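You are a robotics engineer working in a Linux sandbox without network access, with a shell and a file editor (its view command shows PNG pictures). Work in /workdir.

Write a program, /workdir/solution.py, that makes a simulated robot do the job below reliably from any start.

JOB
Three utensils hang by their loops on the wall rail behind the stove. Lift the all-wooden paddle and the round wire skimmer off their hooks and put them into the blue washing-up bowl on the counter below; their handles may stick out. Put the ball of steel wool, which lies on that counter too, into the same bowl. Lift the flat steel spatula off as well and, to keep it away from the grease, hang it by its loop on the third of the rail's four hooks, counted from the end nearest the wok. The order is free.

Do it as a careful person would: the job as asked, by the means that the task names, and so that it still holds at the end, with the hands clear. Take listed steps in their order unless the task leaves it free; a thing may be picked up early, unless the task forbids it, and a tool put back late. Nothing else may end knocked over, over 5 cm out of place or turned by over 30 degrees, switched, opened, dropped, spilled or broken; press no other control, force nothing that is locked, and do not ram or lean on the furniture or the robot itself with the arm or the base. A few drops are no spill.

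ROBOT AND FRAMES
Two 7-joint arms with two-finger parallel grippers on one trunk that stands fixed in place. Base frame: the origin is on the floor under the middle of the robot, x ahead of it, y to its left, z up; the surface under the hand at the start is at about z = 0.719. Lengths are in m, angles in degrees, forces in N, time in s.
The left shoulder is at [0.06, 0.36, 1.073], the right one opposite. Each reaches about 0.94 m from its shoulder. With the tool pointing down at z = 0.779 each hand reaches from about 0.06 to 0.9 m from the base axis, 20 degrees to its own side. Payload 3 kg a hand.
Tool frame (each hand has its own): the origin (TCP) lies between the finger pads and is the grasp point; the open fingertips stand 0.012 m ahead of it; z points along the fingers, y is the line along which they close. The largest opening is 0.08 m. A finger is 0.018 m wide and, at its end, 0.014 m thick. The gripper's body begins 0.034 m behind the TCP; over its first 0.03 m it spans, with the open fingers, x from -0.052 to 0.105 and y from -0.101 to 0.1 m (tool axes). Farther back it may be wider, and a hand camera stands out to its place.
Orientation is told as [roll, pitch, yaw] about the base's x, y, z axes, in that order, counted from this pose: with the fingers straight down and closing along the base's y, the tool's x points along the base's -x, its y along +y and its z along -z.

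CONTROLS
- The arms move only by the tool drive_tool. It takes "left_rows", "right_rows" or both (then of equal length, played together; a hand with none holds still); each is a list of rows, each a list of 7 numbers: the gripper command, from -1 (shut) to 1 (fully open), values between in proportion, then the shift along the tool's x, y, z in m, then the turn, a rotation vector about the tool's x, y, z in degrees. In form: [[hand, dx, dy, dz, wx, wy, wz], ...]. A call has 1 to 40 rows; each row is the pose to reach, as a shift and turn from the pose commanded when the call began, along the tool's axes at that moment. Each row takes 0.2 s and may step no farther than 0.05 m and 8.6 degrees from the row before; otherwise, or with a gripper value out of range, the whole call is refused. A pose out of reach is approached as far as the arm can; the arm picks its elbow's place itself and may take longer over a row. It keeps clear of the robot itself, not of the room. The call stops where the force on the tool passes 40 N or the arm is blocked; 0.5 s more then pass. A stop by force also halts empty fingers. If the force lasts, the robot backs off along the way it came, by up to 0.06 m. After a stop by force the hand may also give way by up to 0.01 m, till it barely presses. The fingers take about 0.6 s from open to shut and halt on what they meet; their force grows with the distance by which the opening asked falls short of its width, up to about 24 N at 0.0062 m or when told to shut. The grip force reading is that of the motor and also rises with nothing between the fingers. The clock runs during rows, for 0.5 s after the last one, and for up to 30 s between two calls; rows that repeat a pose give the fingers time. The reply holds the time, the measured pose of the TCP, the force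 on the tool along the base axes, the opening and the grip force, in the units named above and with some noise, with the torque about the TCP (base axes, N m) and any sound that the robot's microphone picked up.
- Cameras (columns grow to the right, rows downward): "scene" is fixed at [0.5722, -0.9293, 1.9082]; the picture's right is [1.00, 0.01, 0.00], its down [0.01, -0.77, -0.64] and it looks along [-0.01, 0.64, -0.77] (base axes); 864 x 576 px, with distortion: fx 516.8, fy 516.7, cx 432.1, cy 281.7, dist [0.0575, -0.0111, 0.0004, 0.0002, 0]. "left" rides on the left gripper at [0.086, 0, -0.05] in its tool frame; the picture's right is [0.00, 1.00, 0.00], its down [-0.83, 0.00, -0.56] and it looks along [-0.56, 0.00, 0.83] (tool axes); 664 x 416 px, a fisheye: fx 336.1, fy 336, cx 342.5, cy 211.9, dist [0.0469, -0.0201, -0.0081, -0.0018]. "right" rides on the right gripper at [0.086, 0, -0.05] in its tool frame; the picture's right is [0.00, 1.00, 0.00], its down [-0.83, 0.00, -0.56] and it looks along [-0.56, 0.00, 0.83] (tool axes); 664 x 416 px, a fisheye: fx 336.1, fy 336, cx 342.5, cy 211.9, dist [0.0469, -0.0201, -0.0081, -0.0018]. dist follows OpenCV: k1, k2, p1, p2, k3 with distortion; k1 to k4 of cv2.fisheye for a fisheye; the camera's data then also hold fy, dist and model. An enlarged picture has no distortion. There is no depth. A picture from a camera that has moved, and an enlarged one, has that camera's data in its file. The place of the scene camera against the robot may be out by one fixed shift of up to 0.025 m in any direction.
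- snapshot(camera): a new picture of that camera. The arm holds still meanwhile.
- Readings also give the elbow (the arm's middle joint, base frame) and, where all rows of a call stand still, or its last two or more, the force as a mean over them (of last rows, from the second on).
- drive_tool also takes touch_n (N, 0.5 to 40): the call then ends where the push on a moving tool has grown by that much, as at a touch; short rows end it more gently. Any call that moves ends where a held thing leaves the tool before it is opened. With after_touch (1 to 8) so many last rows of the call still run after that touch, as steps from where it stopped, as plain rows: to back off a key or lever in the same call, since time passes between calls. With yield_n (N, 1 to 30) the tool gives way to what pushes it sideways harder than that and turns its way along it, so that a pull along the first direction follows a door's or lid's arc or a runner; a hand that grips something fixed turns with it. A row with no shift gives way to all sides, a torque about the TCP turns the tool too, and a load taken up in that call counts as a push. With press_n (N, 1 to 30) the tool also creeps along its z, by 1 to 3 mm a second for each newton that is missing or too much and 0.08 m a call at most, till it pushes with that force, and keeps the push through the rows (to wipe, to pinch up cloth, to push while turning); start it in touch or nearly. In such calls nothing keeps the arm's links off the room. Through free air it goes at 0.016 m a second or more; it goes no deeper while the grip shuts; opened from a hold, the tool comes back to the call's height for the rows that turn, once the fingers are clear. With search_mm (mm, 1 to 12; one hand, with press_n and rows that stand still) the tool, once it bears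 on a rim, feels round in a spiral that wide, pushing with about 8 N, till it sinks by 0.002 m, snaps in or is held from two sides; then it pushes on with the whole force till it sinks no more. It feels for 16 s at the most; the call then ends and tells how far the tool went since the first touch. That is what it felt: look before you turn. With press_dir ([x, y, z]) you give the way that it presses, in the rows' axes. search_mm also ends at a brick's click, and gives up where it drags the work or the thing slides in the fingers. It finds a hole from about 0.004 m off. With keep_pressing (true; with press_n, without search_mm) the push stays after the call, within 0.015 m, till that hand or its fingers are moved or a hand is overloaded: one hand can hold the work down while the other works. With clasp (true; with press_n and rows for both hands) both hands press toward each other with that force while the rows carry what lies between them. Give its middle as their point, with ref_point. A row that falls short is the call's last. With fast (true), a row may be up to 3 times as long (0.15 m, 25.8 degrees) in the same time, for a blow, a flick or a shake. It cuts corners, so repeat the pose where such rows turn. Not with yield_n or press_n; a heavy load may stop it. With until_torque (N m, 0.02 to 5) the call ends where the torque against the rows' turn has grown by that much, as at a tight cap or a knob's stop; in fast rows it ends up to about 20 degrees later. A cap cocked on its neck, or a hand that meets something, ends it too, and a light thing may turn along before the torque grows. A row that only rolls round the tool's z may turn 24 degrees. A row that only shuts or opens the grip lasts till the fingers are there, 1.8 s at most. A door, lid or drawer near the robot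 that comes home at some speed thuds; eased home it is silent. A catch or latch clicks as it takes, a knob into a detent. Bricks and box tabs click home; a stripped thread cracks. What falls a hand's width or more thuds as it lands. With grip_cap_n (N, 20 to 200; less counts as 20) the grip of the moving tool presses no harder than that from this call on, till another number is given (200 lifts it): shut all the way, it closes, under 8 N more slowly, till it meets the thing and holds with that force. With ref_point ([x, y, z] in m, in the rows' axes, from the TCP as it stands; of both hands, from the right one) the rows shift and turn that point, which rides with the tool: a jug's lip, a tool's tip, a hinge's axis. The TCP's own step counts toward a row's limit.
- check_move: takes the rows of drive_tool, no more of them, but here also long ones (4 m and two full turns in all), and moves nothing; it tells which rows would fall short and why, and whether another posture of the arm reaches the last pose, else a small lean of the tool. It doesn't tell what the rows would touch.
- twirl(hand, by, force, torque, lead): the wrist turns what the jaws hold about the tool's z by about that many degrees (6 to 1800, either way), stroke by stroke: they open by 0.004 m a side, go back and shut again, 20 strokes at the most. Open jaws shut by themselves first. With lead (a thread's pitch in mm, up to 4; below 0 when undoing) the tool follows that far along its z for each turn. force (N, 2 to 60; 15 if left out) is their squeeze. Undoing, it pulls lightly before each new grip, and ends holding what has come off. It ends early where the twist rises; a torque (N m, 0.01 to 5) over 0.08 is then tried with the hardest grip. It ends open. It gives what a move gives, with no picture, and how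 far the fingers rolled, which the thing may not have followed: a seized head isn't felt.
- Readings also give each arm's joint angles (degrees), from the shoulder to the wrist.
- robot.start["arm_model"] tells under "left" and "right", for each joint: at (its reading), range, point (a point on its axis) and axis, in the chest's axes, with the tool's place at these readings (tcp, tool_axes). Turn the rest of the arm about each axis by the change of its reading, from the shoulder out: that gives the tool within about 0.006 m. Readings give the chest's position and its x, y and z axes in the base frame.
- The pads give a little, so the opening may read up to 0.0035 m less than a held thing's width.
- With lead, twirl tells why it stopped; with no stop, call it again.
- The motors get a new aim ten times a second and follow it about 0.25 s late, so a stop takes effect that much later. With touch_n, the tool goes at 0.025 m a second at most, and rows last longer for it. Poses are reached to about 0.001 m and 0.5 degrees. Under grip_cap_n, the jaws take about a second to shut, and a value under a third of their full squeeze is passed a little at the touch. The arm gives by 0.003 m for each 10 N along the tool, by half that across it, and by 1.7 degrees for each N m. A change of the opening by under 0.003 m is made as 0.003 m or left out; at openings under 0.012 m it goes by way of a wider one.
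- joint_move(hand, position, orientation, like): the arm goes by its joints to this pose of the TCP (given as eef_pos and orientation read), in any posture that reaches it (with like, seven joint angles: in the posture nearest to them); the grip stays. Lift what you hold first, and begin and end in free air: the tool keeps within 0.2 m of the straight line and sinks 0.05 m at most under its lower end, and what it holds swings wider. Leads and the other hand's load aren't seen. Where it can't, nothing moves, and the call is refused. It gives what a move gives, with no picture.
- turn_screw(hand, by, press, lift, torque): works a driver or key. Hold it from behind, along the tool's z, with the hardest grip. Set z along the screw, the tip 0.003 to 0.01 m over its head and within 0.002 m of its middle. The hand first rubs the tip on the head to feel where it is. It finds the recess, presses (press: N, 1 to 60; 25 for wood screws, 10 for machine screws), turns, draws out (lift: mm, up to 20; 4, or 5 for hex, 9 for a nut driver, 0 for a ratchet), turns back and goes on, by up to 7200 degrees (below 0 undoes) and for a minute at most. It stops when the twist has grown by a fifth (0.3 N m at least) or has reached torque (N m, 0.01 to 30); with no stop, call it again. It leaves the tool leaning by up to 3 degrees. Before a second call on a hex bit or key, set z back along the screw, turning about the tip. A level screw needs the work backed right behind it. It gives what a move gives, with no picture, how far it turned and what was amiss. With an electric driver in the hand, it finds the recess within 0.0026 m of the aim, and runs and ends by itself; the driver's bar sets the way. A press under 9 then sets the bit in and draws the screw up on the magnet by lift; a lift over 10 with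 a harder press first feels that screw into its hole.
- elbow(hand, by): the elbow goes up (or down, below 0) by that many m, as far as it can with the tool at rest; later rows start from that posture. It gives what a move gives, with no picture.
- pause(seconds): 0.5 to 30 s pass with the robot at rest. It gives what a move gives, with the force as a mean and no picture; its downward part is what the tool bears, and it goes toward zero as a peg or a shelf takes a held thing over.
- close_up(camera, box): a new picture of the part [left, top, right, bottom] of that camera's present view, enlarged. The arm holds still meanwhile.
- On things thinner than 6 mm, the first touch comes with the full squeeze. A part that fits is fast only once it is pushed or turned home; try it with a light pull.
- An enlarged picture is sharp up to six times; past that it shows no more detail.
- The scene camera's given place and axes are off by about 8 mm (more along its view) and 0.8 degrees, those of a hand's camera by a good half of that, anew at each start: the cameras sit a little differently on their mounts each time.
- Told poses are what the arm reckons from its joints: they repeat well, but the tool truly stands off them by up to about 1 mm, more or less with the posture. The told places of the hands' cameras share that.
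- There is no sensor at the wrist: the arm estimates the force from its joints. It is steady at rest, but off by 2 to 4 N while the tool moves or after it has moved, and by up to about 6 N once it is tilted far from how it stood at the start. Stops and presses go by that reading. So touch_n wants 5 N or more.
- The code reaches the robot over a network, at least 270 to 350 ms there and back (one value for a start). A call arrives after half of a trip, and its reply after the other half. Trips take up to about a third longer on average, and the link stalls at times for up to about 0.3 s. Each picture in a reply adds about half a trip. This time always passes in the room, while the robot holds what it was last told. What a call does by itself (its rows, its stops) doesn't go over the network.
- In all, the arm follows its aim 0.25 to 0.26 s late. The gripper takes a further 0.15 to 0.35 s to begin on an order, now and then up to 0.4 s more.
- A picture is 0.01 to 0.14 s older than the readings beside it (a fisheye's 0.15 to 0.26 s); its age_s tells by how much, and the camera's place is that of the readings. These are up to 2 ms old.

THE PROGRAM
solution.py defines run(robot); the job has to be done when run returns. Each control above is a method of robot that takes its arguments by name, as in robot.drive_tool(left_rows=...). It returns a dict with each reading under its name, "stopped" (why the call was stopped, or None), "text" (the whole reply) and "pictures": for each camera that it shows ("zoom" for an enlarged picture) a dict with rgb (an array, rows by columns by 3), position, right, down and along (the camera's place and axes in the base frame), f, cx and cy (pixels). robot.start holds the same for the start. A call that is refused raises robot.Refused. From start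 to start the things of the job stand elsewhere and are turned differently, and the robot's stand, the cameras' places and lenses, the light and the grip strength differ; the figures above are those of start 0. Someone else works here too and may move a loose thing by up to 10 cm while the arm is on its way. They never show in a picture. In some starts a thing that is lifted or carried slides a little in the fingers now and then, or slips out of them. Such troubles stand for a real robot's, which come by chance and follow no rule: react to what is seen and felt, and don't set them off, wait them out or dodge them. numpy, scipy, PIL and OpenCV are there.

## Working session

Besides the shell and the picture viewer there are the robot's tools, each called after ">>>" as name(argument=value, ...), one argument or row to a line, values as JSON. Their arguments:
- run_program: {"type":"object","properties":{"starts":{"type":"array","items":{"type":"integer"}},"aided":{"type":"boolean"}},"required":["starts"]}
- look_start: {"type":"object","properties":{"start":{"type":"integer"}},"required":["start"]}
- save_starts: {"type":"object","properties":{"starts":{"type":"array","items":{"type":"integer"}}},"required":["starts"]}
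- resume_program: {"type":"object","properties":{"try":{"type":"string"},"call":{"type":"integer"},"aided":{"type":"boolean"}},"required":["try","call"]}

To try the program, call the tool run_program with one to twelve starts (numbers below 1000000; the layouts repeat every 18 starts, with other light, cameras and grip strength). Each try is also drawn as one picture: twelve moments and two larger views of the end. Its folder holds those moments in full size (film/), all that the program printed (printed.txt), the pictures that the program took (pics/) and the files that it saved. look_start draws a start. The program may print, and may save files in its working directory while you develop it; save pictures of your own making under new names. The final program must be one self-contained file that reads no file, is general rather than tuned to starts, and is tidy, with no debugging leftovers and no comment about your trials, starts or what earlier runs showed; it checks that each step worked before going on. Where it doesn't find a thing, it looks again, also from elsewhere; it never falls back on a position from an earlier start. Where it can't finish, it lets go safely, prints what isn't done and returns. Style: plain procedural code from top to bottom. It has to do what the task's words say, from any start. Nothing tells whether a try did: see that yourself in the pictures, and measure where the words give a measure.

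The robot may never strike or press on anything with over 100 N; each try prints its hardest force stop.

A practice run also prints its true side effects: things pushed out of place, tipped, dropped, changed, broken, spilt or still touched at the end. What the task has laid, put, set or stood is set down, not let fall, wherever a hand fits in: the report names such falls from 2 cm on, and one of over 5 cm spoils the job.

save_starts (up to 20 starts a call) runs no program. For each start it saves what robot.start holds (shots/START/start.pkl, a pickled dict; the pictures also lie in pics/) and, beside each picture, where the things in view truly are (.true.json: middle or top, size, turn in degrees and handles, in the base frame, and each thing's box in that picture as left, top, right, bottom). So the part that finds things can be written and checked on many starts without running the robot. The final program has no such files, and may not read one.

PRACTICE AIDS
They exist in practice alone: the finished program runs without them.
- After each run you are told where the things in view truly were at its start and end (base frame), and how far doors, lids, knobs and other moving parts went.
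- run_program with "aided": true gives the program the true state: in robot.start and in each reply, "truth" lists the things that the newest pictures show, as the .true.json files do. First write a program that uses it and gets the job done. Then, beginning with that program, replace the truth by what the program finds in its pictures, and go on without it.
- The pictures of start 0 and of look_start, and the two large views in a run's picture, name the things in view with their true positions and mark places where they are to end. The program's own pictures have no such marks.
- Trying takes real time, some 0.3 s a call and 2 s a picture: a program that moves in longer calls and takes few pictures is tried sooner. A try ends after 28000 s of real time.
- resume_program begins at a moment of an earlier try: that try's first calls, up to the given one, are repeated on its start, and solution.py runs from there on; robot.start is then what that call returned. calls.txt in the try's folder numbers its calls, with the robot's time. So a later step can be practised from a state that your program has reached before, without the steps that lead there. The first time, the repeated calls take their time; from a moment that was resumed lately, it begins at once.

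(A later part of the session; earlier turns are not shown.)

```bash
cd /workdir; cut -c1-260 runs/009_start4/log.txt
```

```text
1 survey_rail/sight_rail/swing t 3.3 [0.5, -0.1996, 1.3107] [-0.5, -57.9, 0.5] F [2.6, -1.3, 1.6] gap 0.08 q [9, -41, 10, 143, -26, 24, 39]  
2 survey_rail/sight_rail snapshot
3 survey_rail/sight_rail/swing t 6.8 [0.4996, -0.4502, 1.3102] [-0.1, -57.7, 0.1] F [1.0, -0.7, -0.7] gap 0.08 q [-15, -45, 3, 146, 31, 24, -34]  
4 survey_rail/sight_rail snapshot
5 survey_rail t 9.7 [0.4499, 0.1746, 1.45] [0.1, -34.9, -25.0] F [-1.9, 1.8, 0.0] gap 0.08 q [38, -34, -7, 107, -8, 72, 6]  
6 survey_rail t 12.7 [0.7428, 0.1239, 1.4122] [-0.6, -64.1, -49.5] F [-2.0, 1.0, 0.0] gap 0.08 q [50, 10, -41, 81, 59, 48, -61]  
7 survey_rail snapshot
8 survey_rail/watch close_up
9 survey_rail/watch close_up
10 survey_rail/watch close_up
11 survey_rail t 17.4 [0.7586, -0.3614, 1.3563] [-0.2, -62.2, 28.4] F [1.5, -2.6, 0.7] gap 0.08 q [9, 2, -12, 96, 53, 36, -62]  
12 survey_rail snapshot
13 survey_rail t 20.5 [0.7687, -0.2439, 1.298] [0.1, -74.9, -0.1] F [1.5, -1.4, -0.3] gap 0.08 q [72, 16, -63, 110, 28, -11, -12]  
14 survey_rail snapshot
15 survey_rail t 24.0 [0.7684, -0.2422, 1.3863] [61.1, -13.0, -83.0] F [1.1, -1.2, -1.0] gap 0.08 q [84, 35, -93, 91, 51, 30, 56]  
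16 survey_rail snapshot
17 survey_rail t 29.3 [0.7687, -0.2431, 1.3862] [-61.3, -13.1, 82.9] F [0.9, 0.3, -0.3] gap 0.08 q [79, 12, -75, 95, 4, 20, -67]  
18 survey_rail snapshot
19 survey_rail t 32.9 [0.7689, -0.143, 1.3562] [0.2, -62.2, -20.3] F [1.2, -1.8, -0.7] gap 0.08 q [83, 51, -95, 84, 30, 38, 24]  
20 survey_rail snapshot
21 survey_rail t 35.9 [0.7693, -0.2412, 1.4062] [-0.3, -39.9, 0.3] F [0.9, -0.3, 0.4] gap 0.08 q [60, 30, -76, 64, 33, 66, -5]  
22 survey_rail snapshot
23 survey_rail t 39.1 [0.609, -0.2942, 1.2962] [0.4, -30.1, 0.0] F [0.5, -0.9, -0.5] gap 0.08 q [119, 34, -128, 113, 35, 61, -17]  
     > fit_rail [[ 0.9068 -0.1094  1.3776]
 [ 0.9064 -0.2396  1.3773]
 [ 0.9069 -0.3701  1.3772]] ({'left': array([-0.0024, -0.0001, -0.0076, -0.005 ,  0.0091,  0.0043]), 'right': array([ 0.0016,  0.0017, -0.0022, -0.0033, -0.0012, -0.0004])}, ([0.908, -0.37, 1.222], -90.0, 0)) (1.4s)
     > steeliness 0.07992026  (0.0s)
     > steeliness -0.050065227  (0.0s)
     > steeliness -0.17398742  (0.0s)
     > steeliness -0.0015348657  (0.0s)
     > steeliness 0.09099275  (0.0s)
     > steeliness 0.08344471  (0.0s)
     > steeliness 0.065320954  (0.0s)
     > steeliness 0.09099275  (0.0s)
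     > steeliness 0.08344471  (0.0s)
     > steeliness 0.065320954  (0.0s)
     > steeliness 0.06200441  (0.0s)
     > list_hooks [[ 0.9067 -0.1093  1.3776]
 [ 0.9067 -0.2397  1.3774]
 [ 0.9067 -0.3701  1.3772]
 [ 0.9067 -0.5004  1.377 ]]  (0.1s)
24 survey_counter/counter_views/swing t 45.9 [0.3608, -0.2697, 1.0798] [0.2, 10.1, -0.1] F [0.8, 0.8, 1.3] gap 0.08 q [-8, -39, 20, 150, 14, 78, 2]  
25 survey_counter/counter_views snapshot
     > find_stove (np.float64(0.43400000000000016), np.float64(-0.15999999999999936), np.float64(0.250000000000001))  (0.1s)
     > find_bowl (array([ 0.6284, -0.4188,  0.869 ]), np.int64(-80), 0.3129017949104309) ([0.637, -0.417, 0.794], 99.0, 0) (0.2s)
26 stow_wool/set_jaws t 48.0 [0.361, -0.2696, 1.0798] [0.2, 10.1, 0.0] F [0.8, 0.8, 1.3] gap 0.08 q [-8, -39, 20, 150, 14, 78, 2]  
27 stow_wool/wool_in_bowl/locate_bowl t 50.5 [0.6676, -0.4194, 1.1407] [-0.3, 6.1, 0.1] F [-0.9, -1.1, 0.9] gap 0.08 q [-18, 14, 14, 90, -4, 83, -3]  
28 stow_wool/wool_in_bowl/locate_bowl snapshot
     > find_bowl (array([ 0.6367, -0.418 ,  0.869 ]), np.int64(-81), 0.5922825336456299) ([0.637, -0.417, 0.794], 99.0, 0) (0.2s)
     > find_wool None ([0.375, -0.449, 0.737], -26.0, 0) (0.1s)
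29 stow_wool/locate_wool/counter_views/swing t 54.1 [0.3603, -0.2699, 1.0802] [-0.1, 9.9, 0.2] F [0.7, -1.4, 1.3] gap 0.08 q [-9, -40, 22, 150, 15, 78, 2]  
30 stow_wool/locate_wool/counter_views snapshot
     > find_wool [ 0.3731 -0.4516  0.741 ] ([0.375, -0.449, 0.737], -26.0, 0) (0.4s)
31 stow_wool/locate_wool t 56.9 [0.3918, -0.452, 1.0996] [0.2, 10.0, -0.1] F [0.6, -0.6, 1.4] gap 0.08 q [-22, -32, 6, 144, 1, 78, -16]  
32 stow_wool/locate_wool t 58.4 [0.3939, -0.4514, 0.9704] [-0.1, 10.1, -0.2] F [0.7, -1.7, 2.2] gap 0.08 q [-21, -22, 7, 156, 0, 56, -14]  
33 stow_wool/locate_wool snapshot
     > find_wool [ 0.3755 -0.4515  0.741 ] ([0.375, -0.449, 0.737], -26.0, 0) (0.1s)
34 stow_wool/pick_wool/plan_wool_grasp/in_reach every row is in reach
     > plan_wool_grasp [(array([ 0.3735, -0.4515,  0.937 ]), array([[-1.,  0.,  0.],
       [ 0.,  1.,  0.],
       [ 0.,  0., -1.]])), (array([ 0.3735, -0.4515,  0.787 ]), array([[-1.,  0.,  0.],
       [ 0.,  1.,  0.],
       [ 0.,  0., -1.]])), (array([ 0.3735, -0.4515,  0.742 ]), array([[-1.,  0.,  0.],
       [ 0.,  1.,  0.],
       [ 0.,  0., -1.]]))]  (0.5s)
35 stow_wool/pick_wool t 61.1 [0.3734, -0.4518, 0.9368] [-0.2, 0.0, 0.3] F [0.9, -1.4, 1.6] gap 0.08 q [-20, -26, 4, 168, 3, 38, -19]  
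36 stow_wool/pick_wool t 63.5 [0.3728, -0.4509, 0.7861] [0.3, 0.2, -0.2] F [-0.7, -0.6, 2.0] gap 0.08 q [-20, 9, 2, 167, -2, 4, -15]  
37 stow_wool/pick_wool snapshot
     > find_wool None ([0.394, -0.512, 0.737], -23.0, 0) (0.0s)
38 stow_wool/pick_wool t 65.2 [0.374, -0.4513, 0.7876] [-0.2, -0.4, -0.2] F [-0.8, 0.3, 0.5] gap 0.08 q [-18, 9, 1, 167, -3, 3, -14]  
39 stow_wool/pick_wool t 66.9 [0.3735, -0.452, 0.9362] [0.2, 0.0, 0.3] F [1.3, -1.2, -0.2] gap 0.08 q [-21, -26, 6, 168, 4, 39, -20]  
40 stow_wool/pick_wool/rise t 68.2 [0.3739, -0.4519, 1.0003] [0.2, 0.0, 0.3] F [-0.1, -0.5, 0.2] gap 0.08 q [-21, -35, 5, 163, 4, 52, -20]  
41 stow_wool/pick_wool/rise t 71.0 [0.4509, -0.3801, 1.1996] [0.0, 0.1, -0.2] F [0.4, -0.2, -0.5] gap 0.08 q [-18, -31, 12, 130, 6, 81, -9]  
42 stow_wool/pick_wool/rise/swing t 72.5 [0.4498, -0.3806, 1.1995] [0.0, 0.1, -0.2] F [0.7, -0.8, 1.1] gap 0.08 q [-2, -31, -1, 130, -1, 81, -2]  
the steel wool is not in the hand
43 stow_wool/set_jaws t 73.9 [0.4497, -0.3806, 1.1996] [0.0, 0.1, -0.2] F [0.7, -0.7, 1.1] gap 0.08 q [-2, -31, -1, 130, -1, 81, -2]  
44 stow_wool/wool_in_bowl/locate_bowl t 76.1 [0.6773, -0.4171, 1.1391] [0.3, 6.1, 0.3] F [0.2, -0.9, 1.4] gap 0.08 q [-3, 15, -3, 88, 0, 84, -6]  
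45 stow_wool/wool_in_bowl/locate_bowl snapshot
     > find_bowl (array([ 0.6357, -0.4165,  0.869 ]), np.int64(-81), 0.5750207304954529) ([0.637, -0.417, 0.794], 99.0, 0) (0.2s)
     > find_wool None ([0.394, -0.512, 0.737], -23.0, 0) (0.1s)
46 stow_wool/locate_wool/counter_views/swing t 80.1 [0.3597, -0.2704, 1.0797] [0.1, 10.0, 0.3] F [1.0, -1.6, 1.8] gap 0.08 q [-8, -40, 20, 150, 14, 78, 2]  
47 stow_wool/locate_wool/counter_views snapshot
     > find_wool [ 0.3903 -0.5114  0.741 ] ([0.394, -0.512, 0.737], -23.0, 0) (0.3s)
48 stow_wool/locate_wool t 83.8 [0.4095, -0.5102, 1.101] [0.0, 10.0, -0.1] F [-0.3, -1.1, 2.3] gap 0.08 q [-22, -25, 0, 138, -4, 76, -20]  
49 stow_wool/locate_wool t 86.0 [0.4103, -0.5128, 0.9702] [0.0, 10.0, -0.2] F [0.9, -0.8, 2.1] gap 0.08 q [-22, -15, 0, 150, -5, 55, -19]  
50 stow_wool/locate_wool snapshot
     > find_wool [ 0.393  -0.5138  0.741 ] ([0.394, -0.512, 0.737], -23.0, 0) (0.1s)
51 stow_wool/pick_wool/plan_wool_grasp/in_reach every row is in reach
     > plan_wool_grasp [(array([ 0.391 , -0.5138,  0.937 ]), array([[-1.,  0.,  0.],
       [ 0.,  1.,  0.],
       [ 0.,  0., -1.]])), (array([ 0.391 , -0.5138,  0.787 ]), array([[-1.,  0.,  0.],
       [ 0.,  1.,  0.],
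       [ 0.,  0., -1.]])), (array([ 0.391 , -0.5138,  0.742 ]), array([[-1.,  0.,  0.],
       [ 0.,  1.,  0.],
       [ 0.,  0., -1.]]))]  (0.4s)
52 stow_wool/pick_wool t 88.9 [0.3905, -0.5137, 0.937] [-0.1, 0.0, -0.1] F [1.6, -1.0, 3.1] gap 0.08 q [-22, -19, -3, 161, -2, 37, -23]  
53 stow_wool/pick_wool t 91.4 [0.3916, -0.514, 0.7859] [-0.1, 0.0, -0.2] F [0.4, -1.1, 2.4] gap 0.08 q [-22, 12, -2, 160, 3, 7, -27]  
54 stow_wool/pick_wool snapshot
     > find_wool [ 0.3986 -0.5114  0.741 ] ([0.394, -0.512, 0.737], -23.0, 0) (0.1s)
55 stow_wool/pick_wool t 94.6 [0.3908, -0.5136, 0.7424] [-0.1, 0.1, 0.4] F [0.4, -0.3, 3.0] gap 0.08 q [-24, 22, 0, 158, 4, 0, -28]  
56 stow_wool/pick_wool/set_jaws t 96.9 [0.3908, -0.5136, 0.7425] [-0.1, 0.0, 0.4] F [1.1, -0.1, 2.9] gap 0.0416 q [-24, 22, 0, 158, 4, 0, -28]  
57 stow_wool/pick_wool t 98.3 [0.3906, -0.5144, 0.7872] [0.3, -0.1, -0.1] F [-0.2, -0.6, 0.3] gap 0.0403 q [-24, 12, -1, 161, 4, 7, -28]  
58 stow_wool/pick_wool t 100.1 [0.3914, -0.5133, 0.9371] [0.0, 0.2, -0.1] F [0.4, -0.4, 0.5] gap 0.04 q [-23, -18, -2, 161, -1, 38, -24]  
59 stow_wool/pick_wool/rise t 101.4 [0.3917, -0.5137, 0.9998] [0.0, 0.1, -0.1] F [1.0, -0.3, -0.8] gap 0.04 q [-23, -27, -2, 157, -1, 50, -24]  
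60 stow_wool/pick_wool/rise t 103.4 [0.4494, -0.3787, 1.2003] [-0.1, 0.2, -0.1] F [1.3, -0.6, -0.2] gap 0.04 q [-16, -31, 10, 130, 5, 81, -8]  
61 stow_wool/pick_wool/rise/swing t 104.9 [0.4502, -0.3802, 1.2002] [0.0, 0.1, -0.1] F [0.2, -0.5, 0.7] gap 0.04 q [-2, -30, -1, 130, -1, 81, -2]  
62 stow_wool/lay_wool/locate_bowl t 107.0 [0.676, -0.4164, 1.1405] [0.3, 5.8, 0.0] F [-0.7, -0.2, 1.0] gap 0.04 q [-3, 15, -3, 88, 0, 83, -6]  
63 stow_wool/lay_wool/locate_bowl snapshot
     > find_bowl (array([ 0.6347, -0.4172,  0.869 ]), np.int64(-81), 0.5848206281661987) ([0.637, -0.417, 0.794], 99.0, 0) (0.2s)
64 stow_wool/lay_wool t 109.6 [0.6688, -0.4121, 0.9399] [-0.5, 0.1, 9.3] F [0.4, 0.6, 0.7] gap 0.04 q [-3, 20, -2, 113, 0, 48, -14]  
65 stow_wool/lay_wool t 116.5 [0.6691, -0.411, 0.7898] [0.1, 0.1, 8.8] F [-0.7, -2.2, 2.1] gap 0.04 q [-4, 36, -1, 112, 1, 32, -14]  
66 stow_wool/lay_wool t 119.9 [0.6692, -0.412, 0.7469] [0.0, 0.2, 8.8] F [-0.2, -1.1, 0.7] gap 0.0403 q [-4, 42, -1, 111, 1, 28, -14] STOP stopped in row 13 (right hand): the force on the tool changed by as much as was asked; the commanded pose now  
67 stow_wool/lay_wool/set_jaws t 121.6 [0.6691, -0.4119, 0.7467] [0.1, 0.2, 8.8] F [0.6, -0.8, -0.3] gap 0.08 q [-4, 42, -1, 111, 1, 28, -14]  
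68 stow_wool/lay_wool t 123.7 [0.6676, -0.4123, 0.9964] [0.0, -0.1, 9.2] F [0.8, -1.1, 0.6] gap 0.08 q [-4, 15, -1, 111, 0, 55, -14]  
69 stow_wool/wool_in_bowl/locate_bowl t 125.3 [0.6745, -0.4177, 1.1409] [0.2, 5.9, 0.2] F [-0.2, -0.8, 0.5] gap 0.08 q [-3, 14, -2, 88, 0, 83, -6]  
70 stow_wool/wool_in_bowl/locate_bowl snapshot
     > find_bowl (array([ 0.6353, -0.4173,  0.869 ]), np.int64(-81), 0.5857788920402527) ([0.637, -0.417, 0.794], 99.0, 0) (0.2s)
     > find_wool [ 0.6729 -0.4149  0.741 ] ([0.672, -0.412, 0.741], -14.0, 0) (0.1s)
71 stow_utensil/grasp_handle/set_jaws t 127.9 [0.6746, -0.4179, 1.1408] [0.2, 6.0, 0.2] F [0.2, -0.9, 1.3] gap 0.0602 q [-3, 14, -2, 88, 0, 83, -6]  
72 stow_utensil/grasp_handle/swing t 130.7 [0.7364, -0.3705, 1.2879] [-0.1, -60.0, 0.1] F [2.4, -2.0, -0.5] gap 0.0602 q [-18, -3, 17, 116, 7, 7, -6]  
73 stow_utensil/grasp_handle t 132.4 [0.8483, -0.3699, 1.2988] [-0.4, -79.7, 0.4] F [1.6, -3.1, 1.0] gap 0.0602 q [-2, 20, 0, 95, -8, -15, 7]  
74 stow_utensil/grasp_handle/see_hanging snapshot
     > fit_handle (array([ 0.9067, -0.369 ,  1.3785]), array([-0.0269, -0.0027,  0.9996]))  (0.0s)
75 stow_utensil/grasp_handle t 136.2 [0.907, -0.3692, 1.2907] [-0.3, -80.1, 0.3] F [0.4, -2.5, -0.6] gap 0.0602 q [-3, 33, 2, 78, -8, -10, 6]  
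76 stow_utensil/grasp_handle/set_jaws t 138.1 [0.9068, -0.3692, 1.2909] [-0.3, -80.2, 0.3] F [0.4, -2.8, -0.4] gap 0.0182 q [-3, 32, 2, 78, -8, -10, 6]  
77 stow_utensil/unhook/follow_hook/carry t 139.4 [0.9071, -0.369, 1.295] [-0.4, -80.2, 0.4] F [1.6, -2.6, -2.4] gap 0.0182 q [-3, 32, 2, 77, -8, -10, 6]  
78 stow_utensil/unhook/follow_hook/carry t 142.3 [0.8689, -0.3695, 1.2992] [0.8, -65.4, -0.8] F [2.0, -3.0, -1.1] gap 0.0182 q [-8, 22, 8, 85, -6, 8, 4]  
79 stow_utensil/unhook/follow_hook/carry t 144.5 [0.8442, -0.3691, 1.3068] [-0.4, -54.1, 0.4] F [2.5, -1.4, -1.4] gap 0.0182 q [-8, 17, 9, 84, -4, 25, 2]  
80 stow_utensil/unhook/follow_hook/carry t 146.9 [0.8233, -0.3691, 1.3232] [-0.1, -44.3, 0.2] F [2.9, -1.2, -1.0] gap 0.0182 q [-8, 16, 9, 78, -3, 42, 1]  
81 stow_utensil/unhook/follow_hook/carry t 148.7 [0.8134, -0.3696, 1.3364] [-0.1, -44.0, 0.2] F [2.8, -1.0, -1.5] gap 0.0182 q [-9, 15, 10, 78, -3, 44, 0]  
82 stow_utensil/unhook/check_grip/watch close_up
     > fit_handle (array([ 0.8635, -0.3693,  1.4051]), array([0.5883, 0.0015, 0.8087]))  (0.1s)
     > check_grip None ('loop', array([ 0.8635, -0.3693,  1.4051]), 'lean 36.0', 'in hand', array([-0.0837,  0.0001, -0.0146]), 'angle -10.0', [('paddle', ([0.773, -0.371, 1.28], -90.0, 36))]) (0.1s)
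83 stow_utensil/unhook/carry t 151.6 [0.7835, -0.3693, 1.3362] [-0.1, -44.0, 0.2] F [2.4, -1.0, -0.9] gap 0.0182 q [-10, 8, 10, 87, -1, 41, 0]  
84 stow_utensil/lay_utensil/carry t 152.9 [0.7327, -0.3691, 1.3148] [0.2, -35.4, -0.3] F [3.0, -0.9, -1.0] gap 0.0182 q [-10, 2, 9, 94, 0, 49, -1]  
85 stow_utensil/lay_utensil/locate_bowl t 155.1 [0.6748, -0.4169, 1.1403] [-0.3, 6.2, 0.0] F [0.5, -2.1, 1.0] gap 0.0182 q [-11, 15, 7, 88, -2, 84, -4]  
86 stow_utensil/lay_utensil/locate_bowl snapshot
     > find_bowl (array([ 0.6363, -0.4183,  0.869 ]), np.int64(-81), 0.5223574638366699) ([0.637, -0.417, 0.794], 99.0, 0) (0.2s)
87 stow_utensil/lay_utensil/carry t 157.5 [0.7356, -0.4402, 1.054] [0.1, -20.2, 11.9] F [0.1, 0.4, -0.1] gap 0.0182 q [-16, 15, 9, 107, 7, 39, -25]  
88 stow_utensil/lay_utensil/carry t 165.2 [0.7362, -0.4403, 0.8832] [0.1, -20.2, 11.9] F [1.3, -2.0, -0.5] gap 0.0182 q [-17, 31, 10, 112, 6, 19, -26]  
89 stow_utensil/lay_utensil/carry t 167.6 [0.7364, -0.4406, 0.8536] [0.1, -20.4, 12.2] F [0.2, -0.7, 1.0] gap 0.0182 q [-17, 34, 11, 112, 6, 16, -27]  
90 stow_utensil/lay_utensil/set_jaws t 169.3 [0.7364, -0.4406, 0.8537] [0.1, -20.4, 12.3] F [1.2, -1.2, 1.4] gap 0.0403 q [-17, 34, 11, 112, 6, 16, -27]  
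91 stow_utensil/lay_utensil t 171.2 [0.7351, -0.4404, 1.0535] [0.1, -20.3, 12.2] F [1.5, -0.1, -0.5] gap 0.0403 q [-18, 15, 11, 108, 6, 38, -25]  
92 stow_utensil/utensil_in_bowl/locate_bowl t 173.1 [0.6764, -0.4179, 1.1393] [0.0, 5.8, 0.0] F [0.8, -1.3, 0.2] gap 0.0403 q [-13, 15, 9, 88, -3, 83, -4]  
93 stow_utensil/utensil_in_bowl/locate_bowl snapshot
     > find_bowl (array([ 0.6348, -0.4168,  0.869 ]), np.int64(-81), 0.5783179998397827) ([0.637, -0.417, 0.794], 99.0, 0) (0.2s)
     > utensil_in_bowl True  (0.2s)
94 stow_utensil/grasp_handle/set_jaws t 175.5 [0.6762, -0.4181, 1.1396] [0.0, 5.9, 0.1] F [0.3, -1.5, 1.0] gap 0.0602 q [-13, 15, 9, 88, -3, 83, -4]  
95 stow_utensil/grasp_handle/swing t 178.2 [0.7364, -0.2395, 1.2873] [0.3, -59.9, 2.3] F [0.9, -3.0, 0.0] gap 0.0602 q [-3, -1, 11, 112, -28, 10, 30]  
96 stow_utensil/grasp_handle t 179.8 [0.8473, -0.2417, 1.3002] [0.7, -80.3, 2.2] F [0.6, -1.8, 0.4] gap 0.0602 q [11, 23, -12, 76, -97, -4, 101]  
97 stow_utensil/grasp_handle/see_hanging snapshot
     > fit_handle (array([ 0.9063, -0.2404,  1.3781]), array([-0.0163, -0.003 ,  0.9999]))  (0.0s)
98 stow_utensil/grasp_handle t 183.6 [0.9066, -0.2418, 1.2896] [-2.6, -79.9, 5.4] F [-0.7, -2.8, -0.5] gap 0.0602 q [2, 35, 0, 65, -70, 0, 70]  
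99 stow_utensil/grasp_handle t 184.8 [0.9057, -0.2394, 1.2904] [0.4, -80.0, 2.4] F [2.1, -4.3, -0.4] gap 0.0602 q [3, 35, 0, 65, -71, 0, 71]  
100 stow_utensil/grasp_handle/set_jaws t 186.8 [0.9057, -0.2394, 1.2904] [0.4, -80.0, 2.5] F [2.0, -4.4, -0.5] gap 0.0182 q [3, 35, 0, 65, -71, 0, 71]  
101 stow_utensil/unhook/follow_hook/carry t 188.1 [0.906, -0.2394, 1.2943] [0.6, -80.0, 2.2] F [1.4, -2.3, -2.6] gap 0.0182 q [2, 35, 1, 65, -69, 0, 69]  
102 stow_utensil/unhook/follow_hook/carry t 191.0 [0.868, -0.2394, 1.2997] [2.5, -65.0, 0.4] F [2.5, -2.1, -0.1] gap 0.0182 q [-13, 26, 26, 79, -44, 15, 37]  
103 stow_utensil/unhook/follow_hook/carry t 193.3 [0.8425, -0.2393, 1.305] [2.3, -54.0, 0.5] F [2.0, -1.0, -1.1] gap 0.0182 q [-18, 22, 34, 80, -32, 29, 26]  
104 stow_utensil/unhook/follow_hook/carry t 195.5 [0.8224, -0.2398, 1.3236] [2.3, -44.0, 0.7] F [2.9, -0.8, -1.5] gap 0.0182 q [-19, 22, 37, 74, -25, 46, 20]  
105 stow_utensil/unhook/follow_hook/carry t 197.4 [0.8125, -0.2392, 1.3365] [2.2, -44.0, 0.8] F [2.9, 0.1, -1.6] gap 0.0182 q [-20, 20, 37, 74, -24, 47, 19]  
106 stow_utensil/unhook/check_grip/watch close_up
     > fit_handle (array([ 0.8638, -0.2399,  1.4055]), array([0.5929, 0.0031, 0.8052]))  (0.0s)
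     > check_grip None ('loop', array([ 0.8638, -0.2399,  1.4055]), 'lean 36.4', 'in hand', array([-0.0848, -0.0009, -0.014 ]), 'angle -9.6', [('skimmer', ([0.768, -0.24, 1.27], -90.0, 37))]) (0.1s)
107 stow_utensil/unhook/carry t 200.4 [0.7827, -0.2392, 1.3364] [2.3, -44.0, 0.7] F [3.1, -1.3, -2.3] gap 0.0182 q [-23, 13, 38, 83, -19, 44, 18]  
108 stow_utensil/lay_utensil/carry t 201.8 [0.7321, -0.2392, 1.3161] [2.9, -35.3, 0.5] F [2.6, -0.8, -0.7] gap 0.0182 q [-26, 5, 39, 91, -8, 50, 14]  
109 stow_utensil/lay_utensil/locate_bowl t 204.0 [0.6751, -0.4172, 1.1404] [-0.4, 6.2, 0.0] F [0.1, -0.4, 0.3] gap 0.0182 q [-34, 17, 34, 88, -10, 84, 1]  
110 stow_utensil/lay_utensil/locate_bowl snapshot
     > find_bowl (array([ 0.6364, -0.4164,  0.869 ]), np.int64(-81), 0.5284145474433899) ([0.637, -0.417, 0.794], 99.0, 0) (0.2s)
111 stow_utensil/lay_utensil/carry t 206.4 [0.7441, -0.3613, 1.0662] [2.8, -20.9, 6.3] F [2.1, -2.7, -0.1] gap 0.0182 q [-34, 18, 36, 107, -7, 38, -3]  
112 stow_utensil/lay_utensil/carry t 214.2 [0.744, -0.3622, 0.8953] [2.8, -20.7, 6.3] F [0.6, -0.1, 1.1] gap 0.0182 q [-27, 33, 26, 112, -20, 20, 4]  
113 stow_utensil/lay_utensil/carry t 216.6 [0.7435, -0.3615, 0.8657] [2.8, -20.8, 6.3] F [-0.1, -1.1, 3.4] gap 0.0182 q [-25, 36, 24, 111, -21, 17, 5]  
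114 stow_utensil/lay_utensil/set_jaws t 218.3 [0.7436, -0.3615, 0.8648] [2.8, -20.7, 6.3] F [1.4, -1.0, 2.2] gap 0.0403 q [-25, 36, 24, 111, -21, 17, 5]  
115 stow_utensil/lay_utensil t 220.2 [0.7441, -0.3613, 1.0647] [2.9, -20.7, 6.2] F [1.6, -0.3, 0.7] gap 0.0403 q [-33, 17, 35, 107, -7, 39, -4]  
116 stow_utensil/utensil_in_bowl/locate_bowl t 221.9 [0.6763, -0.4162, 1.1406] [0.0, 5.8, 0.2] F [0.3, 0.6, 1.4] gap 0.0403 q [-32, 17, 32, 88, -9, 84, 0]  
117 stow_utensil/utensil_in_bowl/locate_bowl snapshot
     > find_bowl (array([ 0.6353, -0.4173,  0.869 ]), np.int64(-81), 0.5653590559959412) ([0.637, -0.417, 0.794], 99.0, 0) (0.2s)
     > utensil_in_bowl True  (0.2s)
118 rehang_spatula t 225.3 [0.7375, -0.3693, 1.2872] [-0.4, -59.7, 0.3] F [0.0, -1.5, -1.0] gap 0.0403 q [-32, -3, 32, 116, 8, 7, -7]  
119 rehang_spatula/see_hanging snapshot
     > fit_handle None  (0.0s)
120 rehang_spatula/grasp_handle/set_jaws t 227.7 [0.7376, -0.3693, 1.287] [-0.4, -59.6, 0.3] F [-0.1, -1.5, -0.6] gap 0.0602 q [-32, -3, 32, 116, 8, 7, -8]  
121 rehang_spatula/grasp_handle/swing t 230.3 [0.7366, -0.1094, 1.2872] [0.1, -59.8, 8.3] F [1.6, -3.0, 0.0] gap 0.0602 q [14, 6, 5, 103, -38, 15, 42]  
122 rehang_spatula/grasp_handle t 231.8 [0.8472, -0.1184, 1.2908] [0.4, -80.1, 8.5] F [1.0, -2.7, 2.0] gap 0.0602 q [25, 29, -19, 73, -82, -3, 90]  
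123 rehang_spatula/grasp_handle/see_hanging snapshot
     > fit_handle (array([ 0.9065, -0.1098,  1.3795]), array([-0.0131, -0.0064,  0.9999]))  (0.0s)
124 rehang_spatula/grasp_handle t 235.7 [0.9072, -0.1094, 1.2783] [-0.6, -79.9, 9.0] F [0.9, -2.0, 0.2] gap 0.0602 q [14, 42, -2, 56, -61, 4, 63]  
125 rehang_spatula/grasp_handle t 236.8 [0.9072, -0.11, 1.2791] [-0.6, -79.9, 9.0] F [1.4, -1.8, -0.4] gap 0.0602 q [14, 42, -2, 56, -61, 4, 63]  
126 rehang_spatula/grasp_handle/set_jaws t 238.7 [0.9071, -0.1097, 1.2786] [-0.8, -80.3, 9.2] F [1.9, -3.0, -0.2] gap 0.0182 q [14, 42, -4, 56, -62, 3, 64]  
127 rehang_spatula/unhook/follow_hook/carry t 239.9 [0.9075, -0.1101, 1.2832] [-1.0, -80.3, 9.4] F [1.2, -2.0, -0.7] gap 0.0182 q [14, 42, -2, 56, -61, 4, 63]  
128 rehang_spatula/unhook/follow_hook/carry t 243.1 [0.8656, -0.11, 1.2864] [5.6, -65.2, 3.4] F [1.9, -2.7, -1.2] gap 0.0182 q [3, 31, 17, 72, -44, 17, 41]  
129 rehang_spatula/unhook/follow_hook/carry t 245.5 [0.8381, -0.1094, 1.2961] [6.0, -54.5, 2.8] F [2.7, -1.4, -1.4] gap 0.0182 q [0, 27, 25, 73, -33, 30, 31]  
130 rehang_spatula/unhook/follow_hook/carry t 248.0 [0.8164, -0.1092, 1.3132] [6.5, -44.4, 2.1] F [1.6, -0.9, -2.0] gap 0.0182 q [-1, 26, 28, 67, -25, 46, 26]  
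131 rehang_spatula/unhook/follow_hook/carry t 249.9 [0.8055, -0.1102, 1.3262] [6.5, -44.4, 2.1] F [2.0, -0.4, -2.1] gap 0.0182 q [-2, 24, 29, 69, -24, 47, 25]  
132 rehang_spatula/unhook/check_grip/watch close_up
     > fit_handle (array([ 0.8625, -0.1104,  1.4059]), array([ 0.5854, -0.0003,  0.8108]))  (0.1s)
     > check_grip None ('loop', array([ 0.8625, -0.1104,  1.4059]), 'lean 35.8', 'in hand', array([-0.0965, -0.0003, -0.0173]), 'angle -9.9', [('spatula', ([0.77, -0.111, 1.276], -90.0, 36))]) (0.1s)
133 rehang_spatula/unhook/carry t 252.7 [0.776, -0.1108, 1.3253] [6.4, -44.4, 2.1] F [2.4, -2.5, -0.8] gap 0.0182 q [-4, 17, 29, 78, -22, 44, 26]  
134 rehang_spatula/hang/carry t 254.8 [0.7782, -0.3693, 1.3257] [7.4, -44.2, 1.9] F [1.4, -1.6, -1.2] gap 0.0182 q [-26, 8, 26, 89, 10, 40, -12]  
135 rehang_spatula/hang/check_grip/watch close_up
     > fit_handle (array([ 0.835 , -0.37  ,  1.4049]), array([ 0.5878, -0.005 ,  0.809 ]))  (0.0s)
     > check_grip None ('loop', array([ 0.835 , -0.37  ,  1.4049]), 'lean 36.0', 'in hand', array([-0.0959, -0.0003, -0.0174]), 'angle -9.9', [('spatula', ([0.742, -0.37, 1.275], -90.0, 36))]) (0.1s)
136 rehang_spatula/hang/follow_hook/carry t 257.9 [0.8079, -0.3697, 1.3272] [6.5, -44.2, 2.5] F [0.2, -0.9, 0.8] gap 0.0182 q [-27, 15, 29, 81, 3, 42, -8]  
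137 rehang_spatula/hang/follow_hook/carry t 259.8 [0.8181, -0.3701, 1.3143] [6.5, -44.2, 2.5] F [0.1, 0.2, -0.5] gap 0.0182 q [-26, 17, 29, 80, 2, 41, -8]  
138 rehang_spatula/hang/follow_hook/carry t 262.2 [0.8409, -0.37, 1.2949] [6.3, -53.9, 2.4] F [0.3, -1.3, 0.0] gap 0.0182 q [-26, 19, 30, 86, 3, 24, -11]  
139 rehang_spatula/hang/follow_hook/carry t 264.6 [0.8664, -0.3695, 1.2883] [5.0, -65.5, 3.7] F [1.0, -1.4, 0.3] gap 0.0182 q [-26, 24, 32, 87, 4, 8, -15]  
140 rehang_spatula/hang/follow_hook/carry t 267.7 [0.9073, -0.3705, 1.2849] [-1.6, -80.2, 10.0] F [0.8, -3.1, -1.5] gap 0.0182 q [-25, 37, 36, 78, 0, -9, -21]  
141 rehang_spatula/hang/rest_on_hook/carry t 269.8 [0.9074, -0.3697, 1.2783] [-1.1, -80.1, 9.6] F [0.8, -3.1, 1.5] gap 0.0182 q [-26, 37, 36, 79, 0, -10, -22] STOP stopped in row 6 (right hand): the force on the tool changed by as much as was asked; the comman
142 rehang_spatula/hang/rest_on_hook/check_grip/watch close_up
     > fit_handle (array([ 0.9067, -0.3698,  1.3772]), array([0.    , 0.0011, 1.    ]))  (0.0s)
     > check_grip None ('loop', array([ 0.9067, -0.3698,  1.3772]), 'lean 0.0', 'in hand', array([-0.0973, -0.0003, -0.0177]), 'angle -9.9', [('spatula', ([0.908, -0.371, 1.217], -90.0, 0))]) (0.1s)
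     > rest_on_hook True  (0.1s)
143 rehang_spatula/hang/leave_rail/set_jaws t 272.1 [0.9074, -0.3695, 1.2783] [-0.9, -80.1, 9.4] F [0.9, -2.9, 1.2] gap 0.0598 q [-26, 37, 36, 79, 0, -10, -22]  
144 rehang_spatula/hang/leave_rail t 273.8 [0.8491, -0.3787, 1.2889] [-0.3, -79.8, 8.6] F [1.5, -2.7, 0.1] gap 0.0598 q [-40, 28, 48, 96, -1, -14, -19]  
145 rehang_spatula t 276.0 [0.7373, -0.3695, 1.2873] [0.2, -60.3, 0.0] F [2.8, -3.1, 0.3] gap 0.0598 q [-46, -3, 45, 116, 14, 6, -12]  
146 rehang_spatula/see_hanging snapshot
     > fit_handle (array([ 0.9067, -0.3702,  1.3786]), array([-0.0524, -0.0061,  0.9986]))  (0.0s)
147  t 279.2 [0.4494, -0.3786, 1.2013] [0.1, 0.1, -0.1] F [1.4, -0.8, 0.9] gap 0.0598 q [-40, -36, 28, 129, 16, 84, -18]  
```

View /workdir/runs/009_start4/film.png

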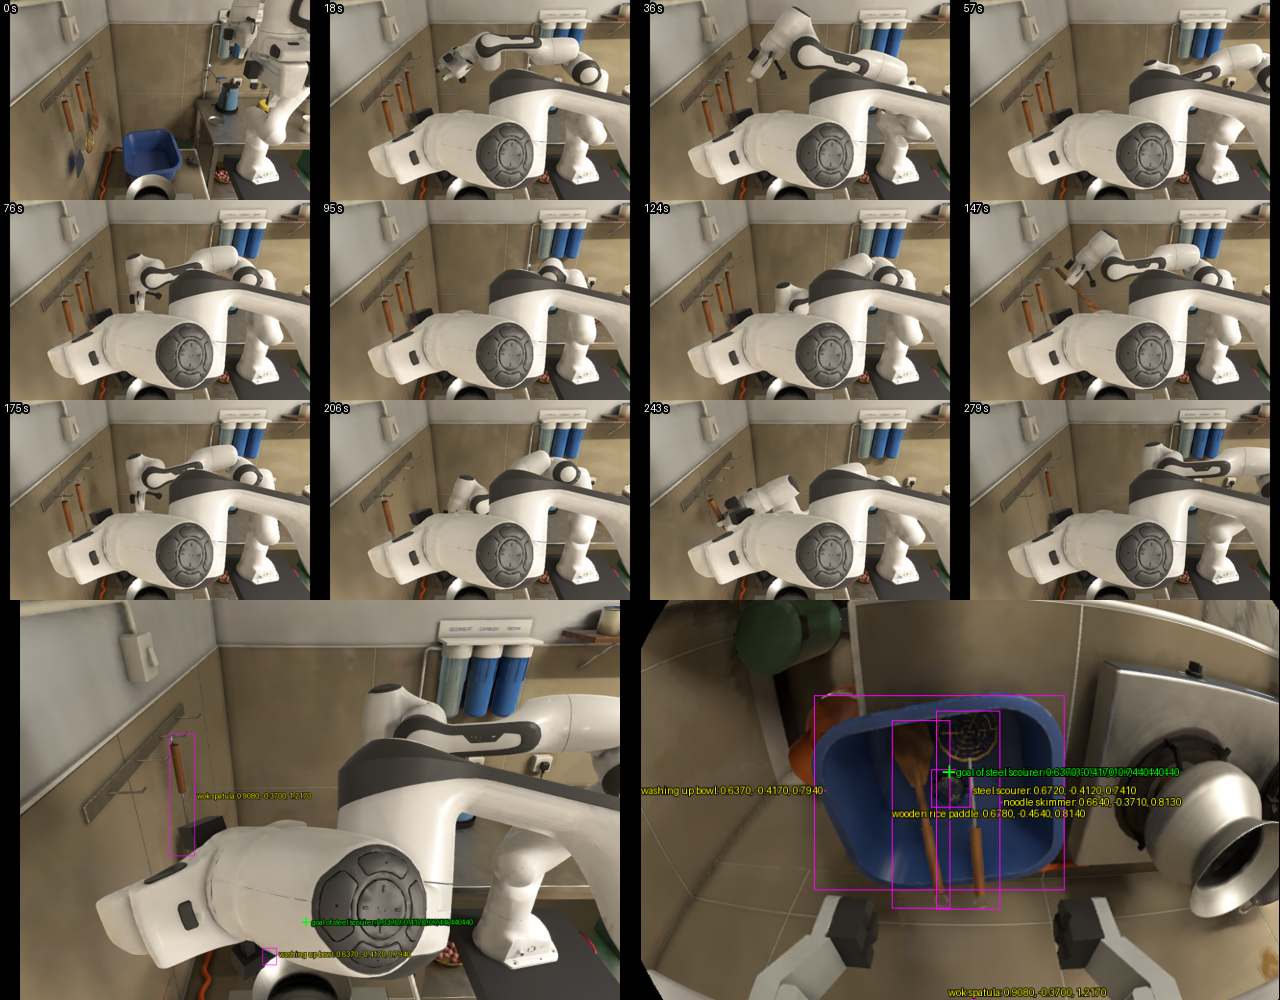

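```bash
cd /workdir; grep -E "check_grip None|STOP|fit_rail|rest_on|find_stove|find_wool|REFUSED" -A0 runs/009_start8/log.txt | cut -c1-250; grep -A3 "> fit_rail" runs/009_start8/log.txt | cut -c1-300; grep -E "pick_wool|rehang" runs/009_start8/log.txt | cut -c1-200
```

```text
     > fit_rail [[ 0.8571 -0.1093  1.3786]
--
     > find_stove (np.float64(0.3840000000000001), np.float64(-0.15499999999999936), np.float64(0.21500000000000108))  (0.1s)
--
     > find_wool None ([0.367, -0.24, 0.737], 22.0, 0) (0.1s)
--
     > find_wool [ 0.3685 -0.2415  0.741 ] ([0.367, -0.24, 0.737], 22.0, 0) (0.3s)
--
     > find_wool [ 0.3691 -0.241   0.741 ] ([0.367, -0.24, 0.737], 22.0, 0) (0.1s)
--
     > find_wool [ 0.3719 -0.2389  0.741 ] ([0.367, -0.24, 0.737], 22.0, 0) (0.0s)
--
49 stow_wool/lay_wool t 89.0 [0.6671, -0.4194, 0.7463] [-0.1, -1.8, -7.0] F [0.4, -1.5, -0.6] gap 0.0417 q [-4, 41, -2, 112, 2, 25, 0] STOP stopped in row 13 (right hand): the force on the tool changed by as much as was asked; the commanded pose now 
--
     > find_wool [ 0.6661 -0.4206  0.741 ] ([0.667, -0.421, 0.741], 6.0, 0) (0.1s)
--
     > check_grip None ('loop', array([ 0.8133, -0.371 ,  1.4072]), 'lean 35.7', 'in hand', array([-0.0843, -0.0004, -0.0153]), 'angle -10.0', [('paddle', ([0.724, -0.37, 1.28], -90.0, 36))]) (0.1s)
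--
     > check_grip None ('loop', array([ 0.8123, -0.2395,  1.4065]), 'lean 36.1', 'in hand', array([-0.0839, -0.0005, -0.0153]), 'angle -9.6', [('skimmer', ([0.717, -0.24, 1.269], -90.0, 36))]) (0.1s)
--
     > check_grip None ('loop', array([ 0.8142, -0.1109,  1.4077]), 'lean 35.9', 'in hand', array([-0.0966, -0.0002, -0.0173]), 'angle -10.1', [('spatula', ([0.72, -0.109, 1.276], -90.0, 36))]) (0.1s)
--
     > check_grip None ('loop', array([ 0.7811, -0.371 ,  1.4073]), 'lean 34.1', 'in hand', array([-0.0941, -0.0002, -0.0194]), 'angle -12.2', [('spatula', ([0.692, -0.369, 1.274], -90.0, 34))]) (0.1s)
--
123 rehang_spatula/hang/rest_on_hook/carry t 233.3 [0.8553, -0.3705, 1.2871] [0.1, -77.5, 8.2] F [0.1, -0.6, -0.2] gap 0.0185 q [-36, 28, 37, 90, -37, -10, 19] STOP stopped in row 3 (right hand): the force on the tool changed by as much as was asked;
124 rehang_spatula/hang/rest_on_hook/check_grip/watch close_up
--
     > check_grip None ('loop', array([ 0.855 , -0.3708,  1.3785]), 'lean -1.2', 'in hand', array([-0.0892, -0.0002, -0.0202]), 'angle -13.7', [('spatula', ([0.859, -0.37, 1.217], -90.0, 1))]) (0.1s)
     > rest_on_hook True  (0.1s)
     > fit_rail [[ 0.8571 -0.1093  1.3786]
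 [ 0.8568 -0.2398  1.3785]
 [ 0.8572 -0.3708  1.3784]] ({'left': array([-0.0018,  0.0028, -0.0033,  0.0059, -0.004 ,  0.0017]), 'right': array([-0.003 ,  0.0028, -0.0039, -0.0007,  0.0041, -0.0032])}, ([0.858, -0.37, 1.222], -90.0, 0)) (1.6s)
     > steeliness 0.07433203  (0.0s)
34 stow_wool/pick_wool/plan_wool_grasp/in_reach every row is in reach
35 stow_wool/pick_wool t 54.7 [0.3638, -0.2422, 0.9359] [0.0, -5.1, 15.1] F [0.9, 0.3, -0.7] gap 0.08 q [1, -31, 26, 171, 22, 34, -9]  
36 stow_wool/pick_wool t 57.5 [0.3626, -0.2422, 0.7876] [-0.1, -5.2, 15.1] F [1.4, -2.3, -0.9] gap 0.08 q [0, 12, 6, 163, -70, 0, 61]  
37 stow_wool/pick_wool snapshot
38 stow_wool/pick_wool t 60.8 [0.3677, -0.242, 0.7414] [0.0, -5.1, 15.1] F [-0.4, 0.5, -1.5] gap 0.08 q [3, 25, 3, 150, -107, 0, 97]  
39 stow_wool/pick_wool/set_jaws t 62.8 [0.3677, -0.2415, 0.7413] [0.1, -4.7, 15.2] F [-0.7, -0.2, -1.0] gap 0.0507 q [4, 25, 2, 150, -105, 0, 95]  
40 stow_wool/pick_wool t 64.2 [0.3631, -0.2436, 0.7867] [0.1, -5.2, 14.8] F [0.8, -0.6, -3.0] gap 0.0431 q [2, 12, 4, 163, -69, 0, 60]  
41 stow_wool/pick_wool t 67.0 [0.3627, -0.242, 0.9365] [-0.4, -4.9, 14.8] F [1.5, 1.7, -1.8] gap 0.043 q [-6, -33, 35, 170, 30, 37, -13]  
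42 stow_wool/pick_wool/rise t 68.2 [0.3638, -0.2415, 1.0012] [-0.3, -4.9, 14.9] F [1.0, -0.3, -1.6] gap 0.043 q [-7, -44, 31, 166, 26, 52, -13]  
43 stow_wool/pick_wool/rise t 70.9 [0.4502, -0.3811, 1.1983] [0.3, 0.2, 0.2] F [-0.2, -0.6, -0.7] gap 0.0421 q [-25, -32, 17, 130, 9, 82, -12]  
44 stow_wool/pick_wool/rise/swing t 72.6 [0.4503, -0.3799, 1.1995] [0.2, 0.2, 0.1] F [0.7, -0.1, -2.0] gap 0.042 q [-2, -30, -1, 130, 0, 81, -3]  
101 rehang_spatula t 192.0 [0.6873, -0.3708, 1.2893] [0.0, -60.1, 0.0] F [0.3, 1.7, -1.1] gap 0.0405 q [-37, -13, 37, 123, 34, 8, -27]  
102 rehang_spatula/see_hanging snapshot
103 rehang_spatula/grasp_handle/set_jaws t 193.9 [0.6875, -0.3709, 1.289] [0.1, -60.0, -0.1] F [0.6, 1.6, -0.9] gap 0.0605 q [-37, -13, 37, 123, 34, 8, -27]  
104 rehang_spatula/grasp_handle/swing t 196.6 [0.6874, -0.1096, 1.2886] [0.2, -59.9, 8.3] F [-0.2, -0.3, -3.5] gap 0.0605 q [-25, -4, 44, 113, -36, 13, 43]  
105 rehang_spatula/grasp_handle t 198.2 [0.7985, -0.1179, 1.2895] [-1.5, -80.0, 10.4] F [-1.1, 1.6, -2.0] gap 0.0605 q [-17, 21, 38, 86, -112, 13, 101]  
106 rehang_spatula/grasp_handle/see_hanging snapshot
107 rehang_spatula/grasp_handle t 202.0 [0.8569, -0.1098, 1.2802] [1.3, -80.0, 7.0] F [0.0, 0.7, -1.9] gap 0.0605 q [-12, 34, 37, 71, -105, 15, 88]  
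108 rehang_spatula/grasp_handle/set_jaws t 204.0 [0.8569, -0.1097, 1.2799] [1.1, -80.0, 7.3] F [0.4, 0.7, -2.5] gap 0.0185 q [-12, 34, 37, 71, -105, 15, 88]  
109 rehang_spatula/unhook/follow_hook/carry t 205.3 [0.8572, -0.1102, 1.2843] [1.3, -80.0, 7.0] F [0.4, 0.6, -3.9] gap 0.0185 q [-12, 34, 37, 71, -104, 15, 87]  
110 rehang_spatula/unhook/follow_hook/carry t 208.3 [0.8155, -0.11, 1.288] [5.5, -65.0, 3.3] F [-0.2, 2.6, -2.6] gap 0.0185 q [-21, 27, 48, 83, -70, 22, 58]  
111 rehang_spatula/unhook/follow_hook/carry t 210.5 [0.7891, -0.1091, 1.2973] [6.3, -54.2, 2.4] F [1.1, -0.1, -3.6] gap 0.0185 q [-27, 24, 58, 85, -52, 33, 44]  
112 rehang_spatula/unhook/follow_hook/carry t 213.0 [0.7658, -0.1105, 1.3145] [7.0, -44.0, 1.5] F [-0.7, 0.4, -3.0] gap 0.0185 q [-29, 24, 63, 81, -41, 47, 36]  
113 rehang_spatula/unhook/follow_hook/carry t 214.8 [0.7567, -0.11, 1.3282] [7.5, -44.1, 1.6] F [-0.8, 0.2, -3.9] gap 0.0185 q [-31, 22, 64, 82, -39, 47, 35]  
114 rehang_spatula/unhook/check_grip/watch close_up
115 rehang_spatula/unhook/carry t 217.4 [0.7264, -0.1093, 1.328] [7.4, -44.1, 1.7] F [1.7, -0.4, -4.0] gap 0.0185 q [-40, 14, 69, 90, -32, 44, 34]  
116 rehang_spatula/hang/carry t 219.4 [0.7264, -0.3698, 1.3283] [7.3, -43.8, 1.6] F [0.4, 1.6, -1.4] gap 0.0184 q [-94, 20, 102, 100, -18, 40, 6]  
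117 rehang_spatula/hang/check_grip/watch close_up
118 rehang_spatula/hang/follow_hook/carry t 222.4 [0.7581, -0.3706, 1.3302] [6.4, -42.2, 2.1] F [-1.2, 1.8, -3.8] gap 0.0184 q [-74, 20, 84, 91, -18, 44, 5]  
119 rehang_spatula/hang/follow_hook/carry t 224.3 [0.768, -0.3706, 1.3176] [7.0, -41.7, 2.2] F [-0.6, 0.6, -4.5] gap 0.0184 q [-70, 22, 80, 90, -20, 44, 5]  
120 rehang_spatula/hang/follow_hook/carry t 226.7 [0.7905, -0.37, 1.2983] [6.2, -52.0, 2.8] F [-0.8, -0.7, -3.1] gap 0.0184 q [-68, 23, 76, 96, -24, 26, 7]  
121 rehang_spatula/hang/follow_hook/carry t 228.9 [0.8161, -0.37, 1.2918] [5.1, -63.1, 3.5] F [-1.7, -0.5, -3.8] gap 0.0185 q [-59, 24, 64, 97, -31, 10, 11]  
122 rehang_spatula/hang/follow_hook/carry t 232.0 [0.8555, -0.3708, 1.2871] [-0.2, -77.5, 8.5] F [-0.6, 0.1, -1.1] gap 0.0185 q [-35, 28, 37, 90, -38, -10, 19]  
123 rehang_spatula/hang/rest_on_hook/carry t 233.3 [0.8553, -0.3705, 1.2871] [0.1, -77.5, 8.2] F [0.1, -0.6, -0.2] gap 0.0185 q [-36, 28, 37, 90, -37, -10, 19] STOP stopped in row 3 (right hand): the 
124 rehang_spatula/hang/rest_on_hook/check_grip/watch close_up
125 rehang_spatula/hang/leave_rail/set_jaws t 236.0 [0.8553, -0.3705, 1.2871] [0.2, -77.5, 8.2] F [0.1, -0.4, -0.7] gap 0.0594 q [-36, 28, 37, 90, -37, -10, 19]  
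126 rehang_spatula/hang/leave_rail t 237.4 [0.7982, -0.3793, 1.2993] [0.5, -77.6, 7.8] F [0.3, 0.1, -2.7] gap 0.0594 q [-51, 18, 48, 104, -40, -14, 23]  
127 rehang_spatula t 239.1 [0.6868, -0.3705, 1.288] [0.4, -60.2, -0.8] F [1.1, -1.1, -2.7] gap 0.0594 q [-118, 22, 119, 121, -57, 15, 41]  
128 rehang_spatula/see_hanging snapshot
```

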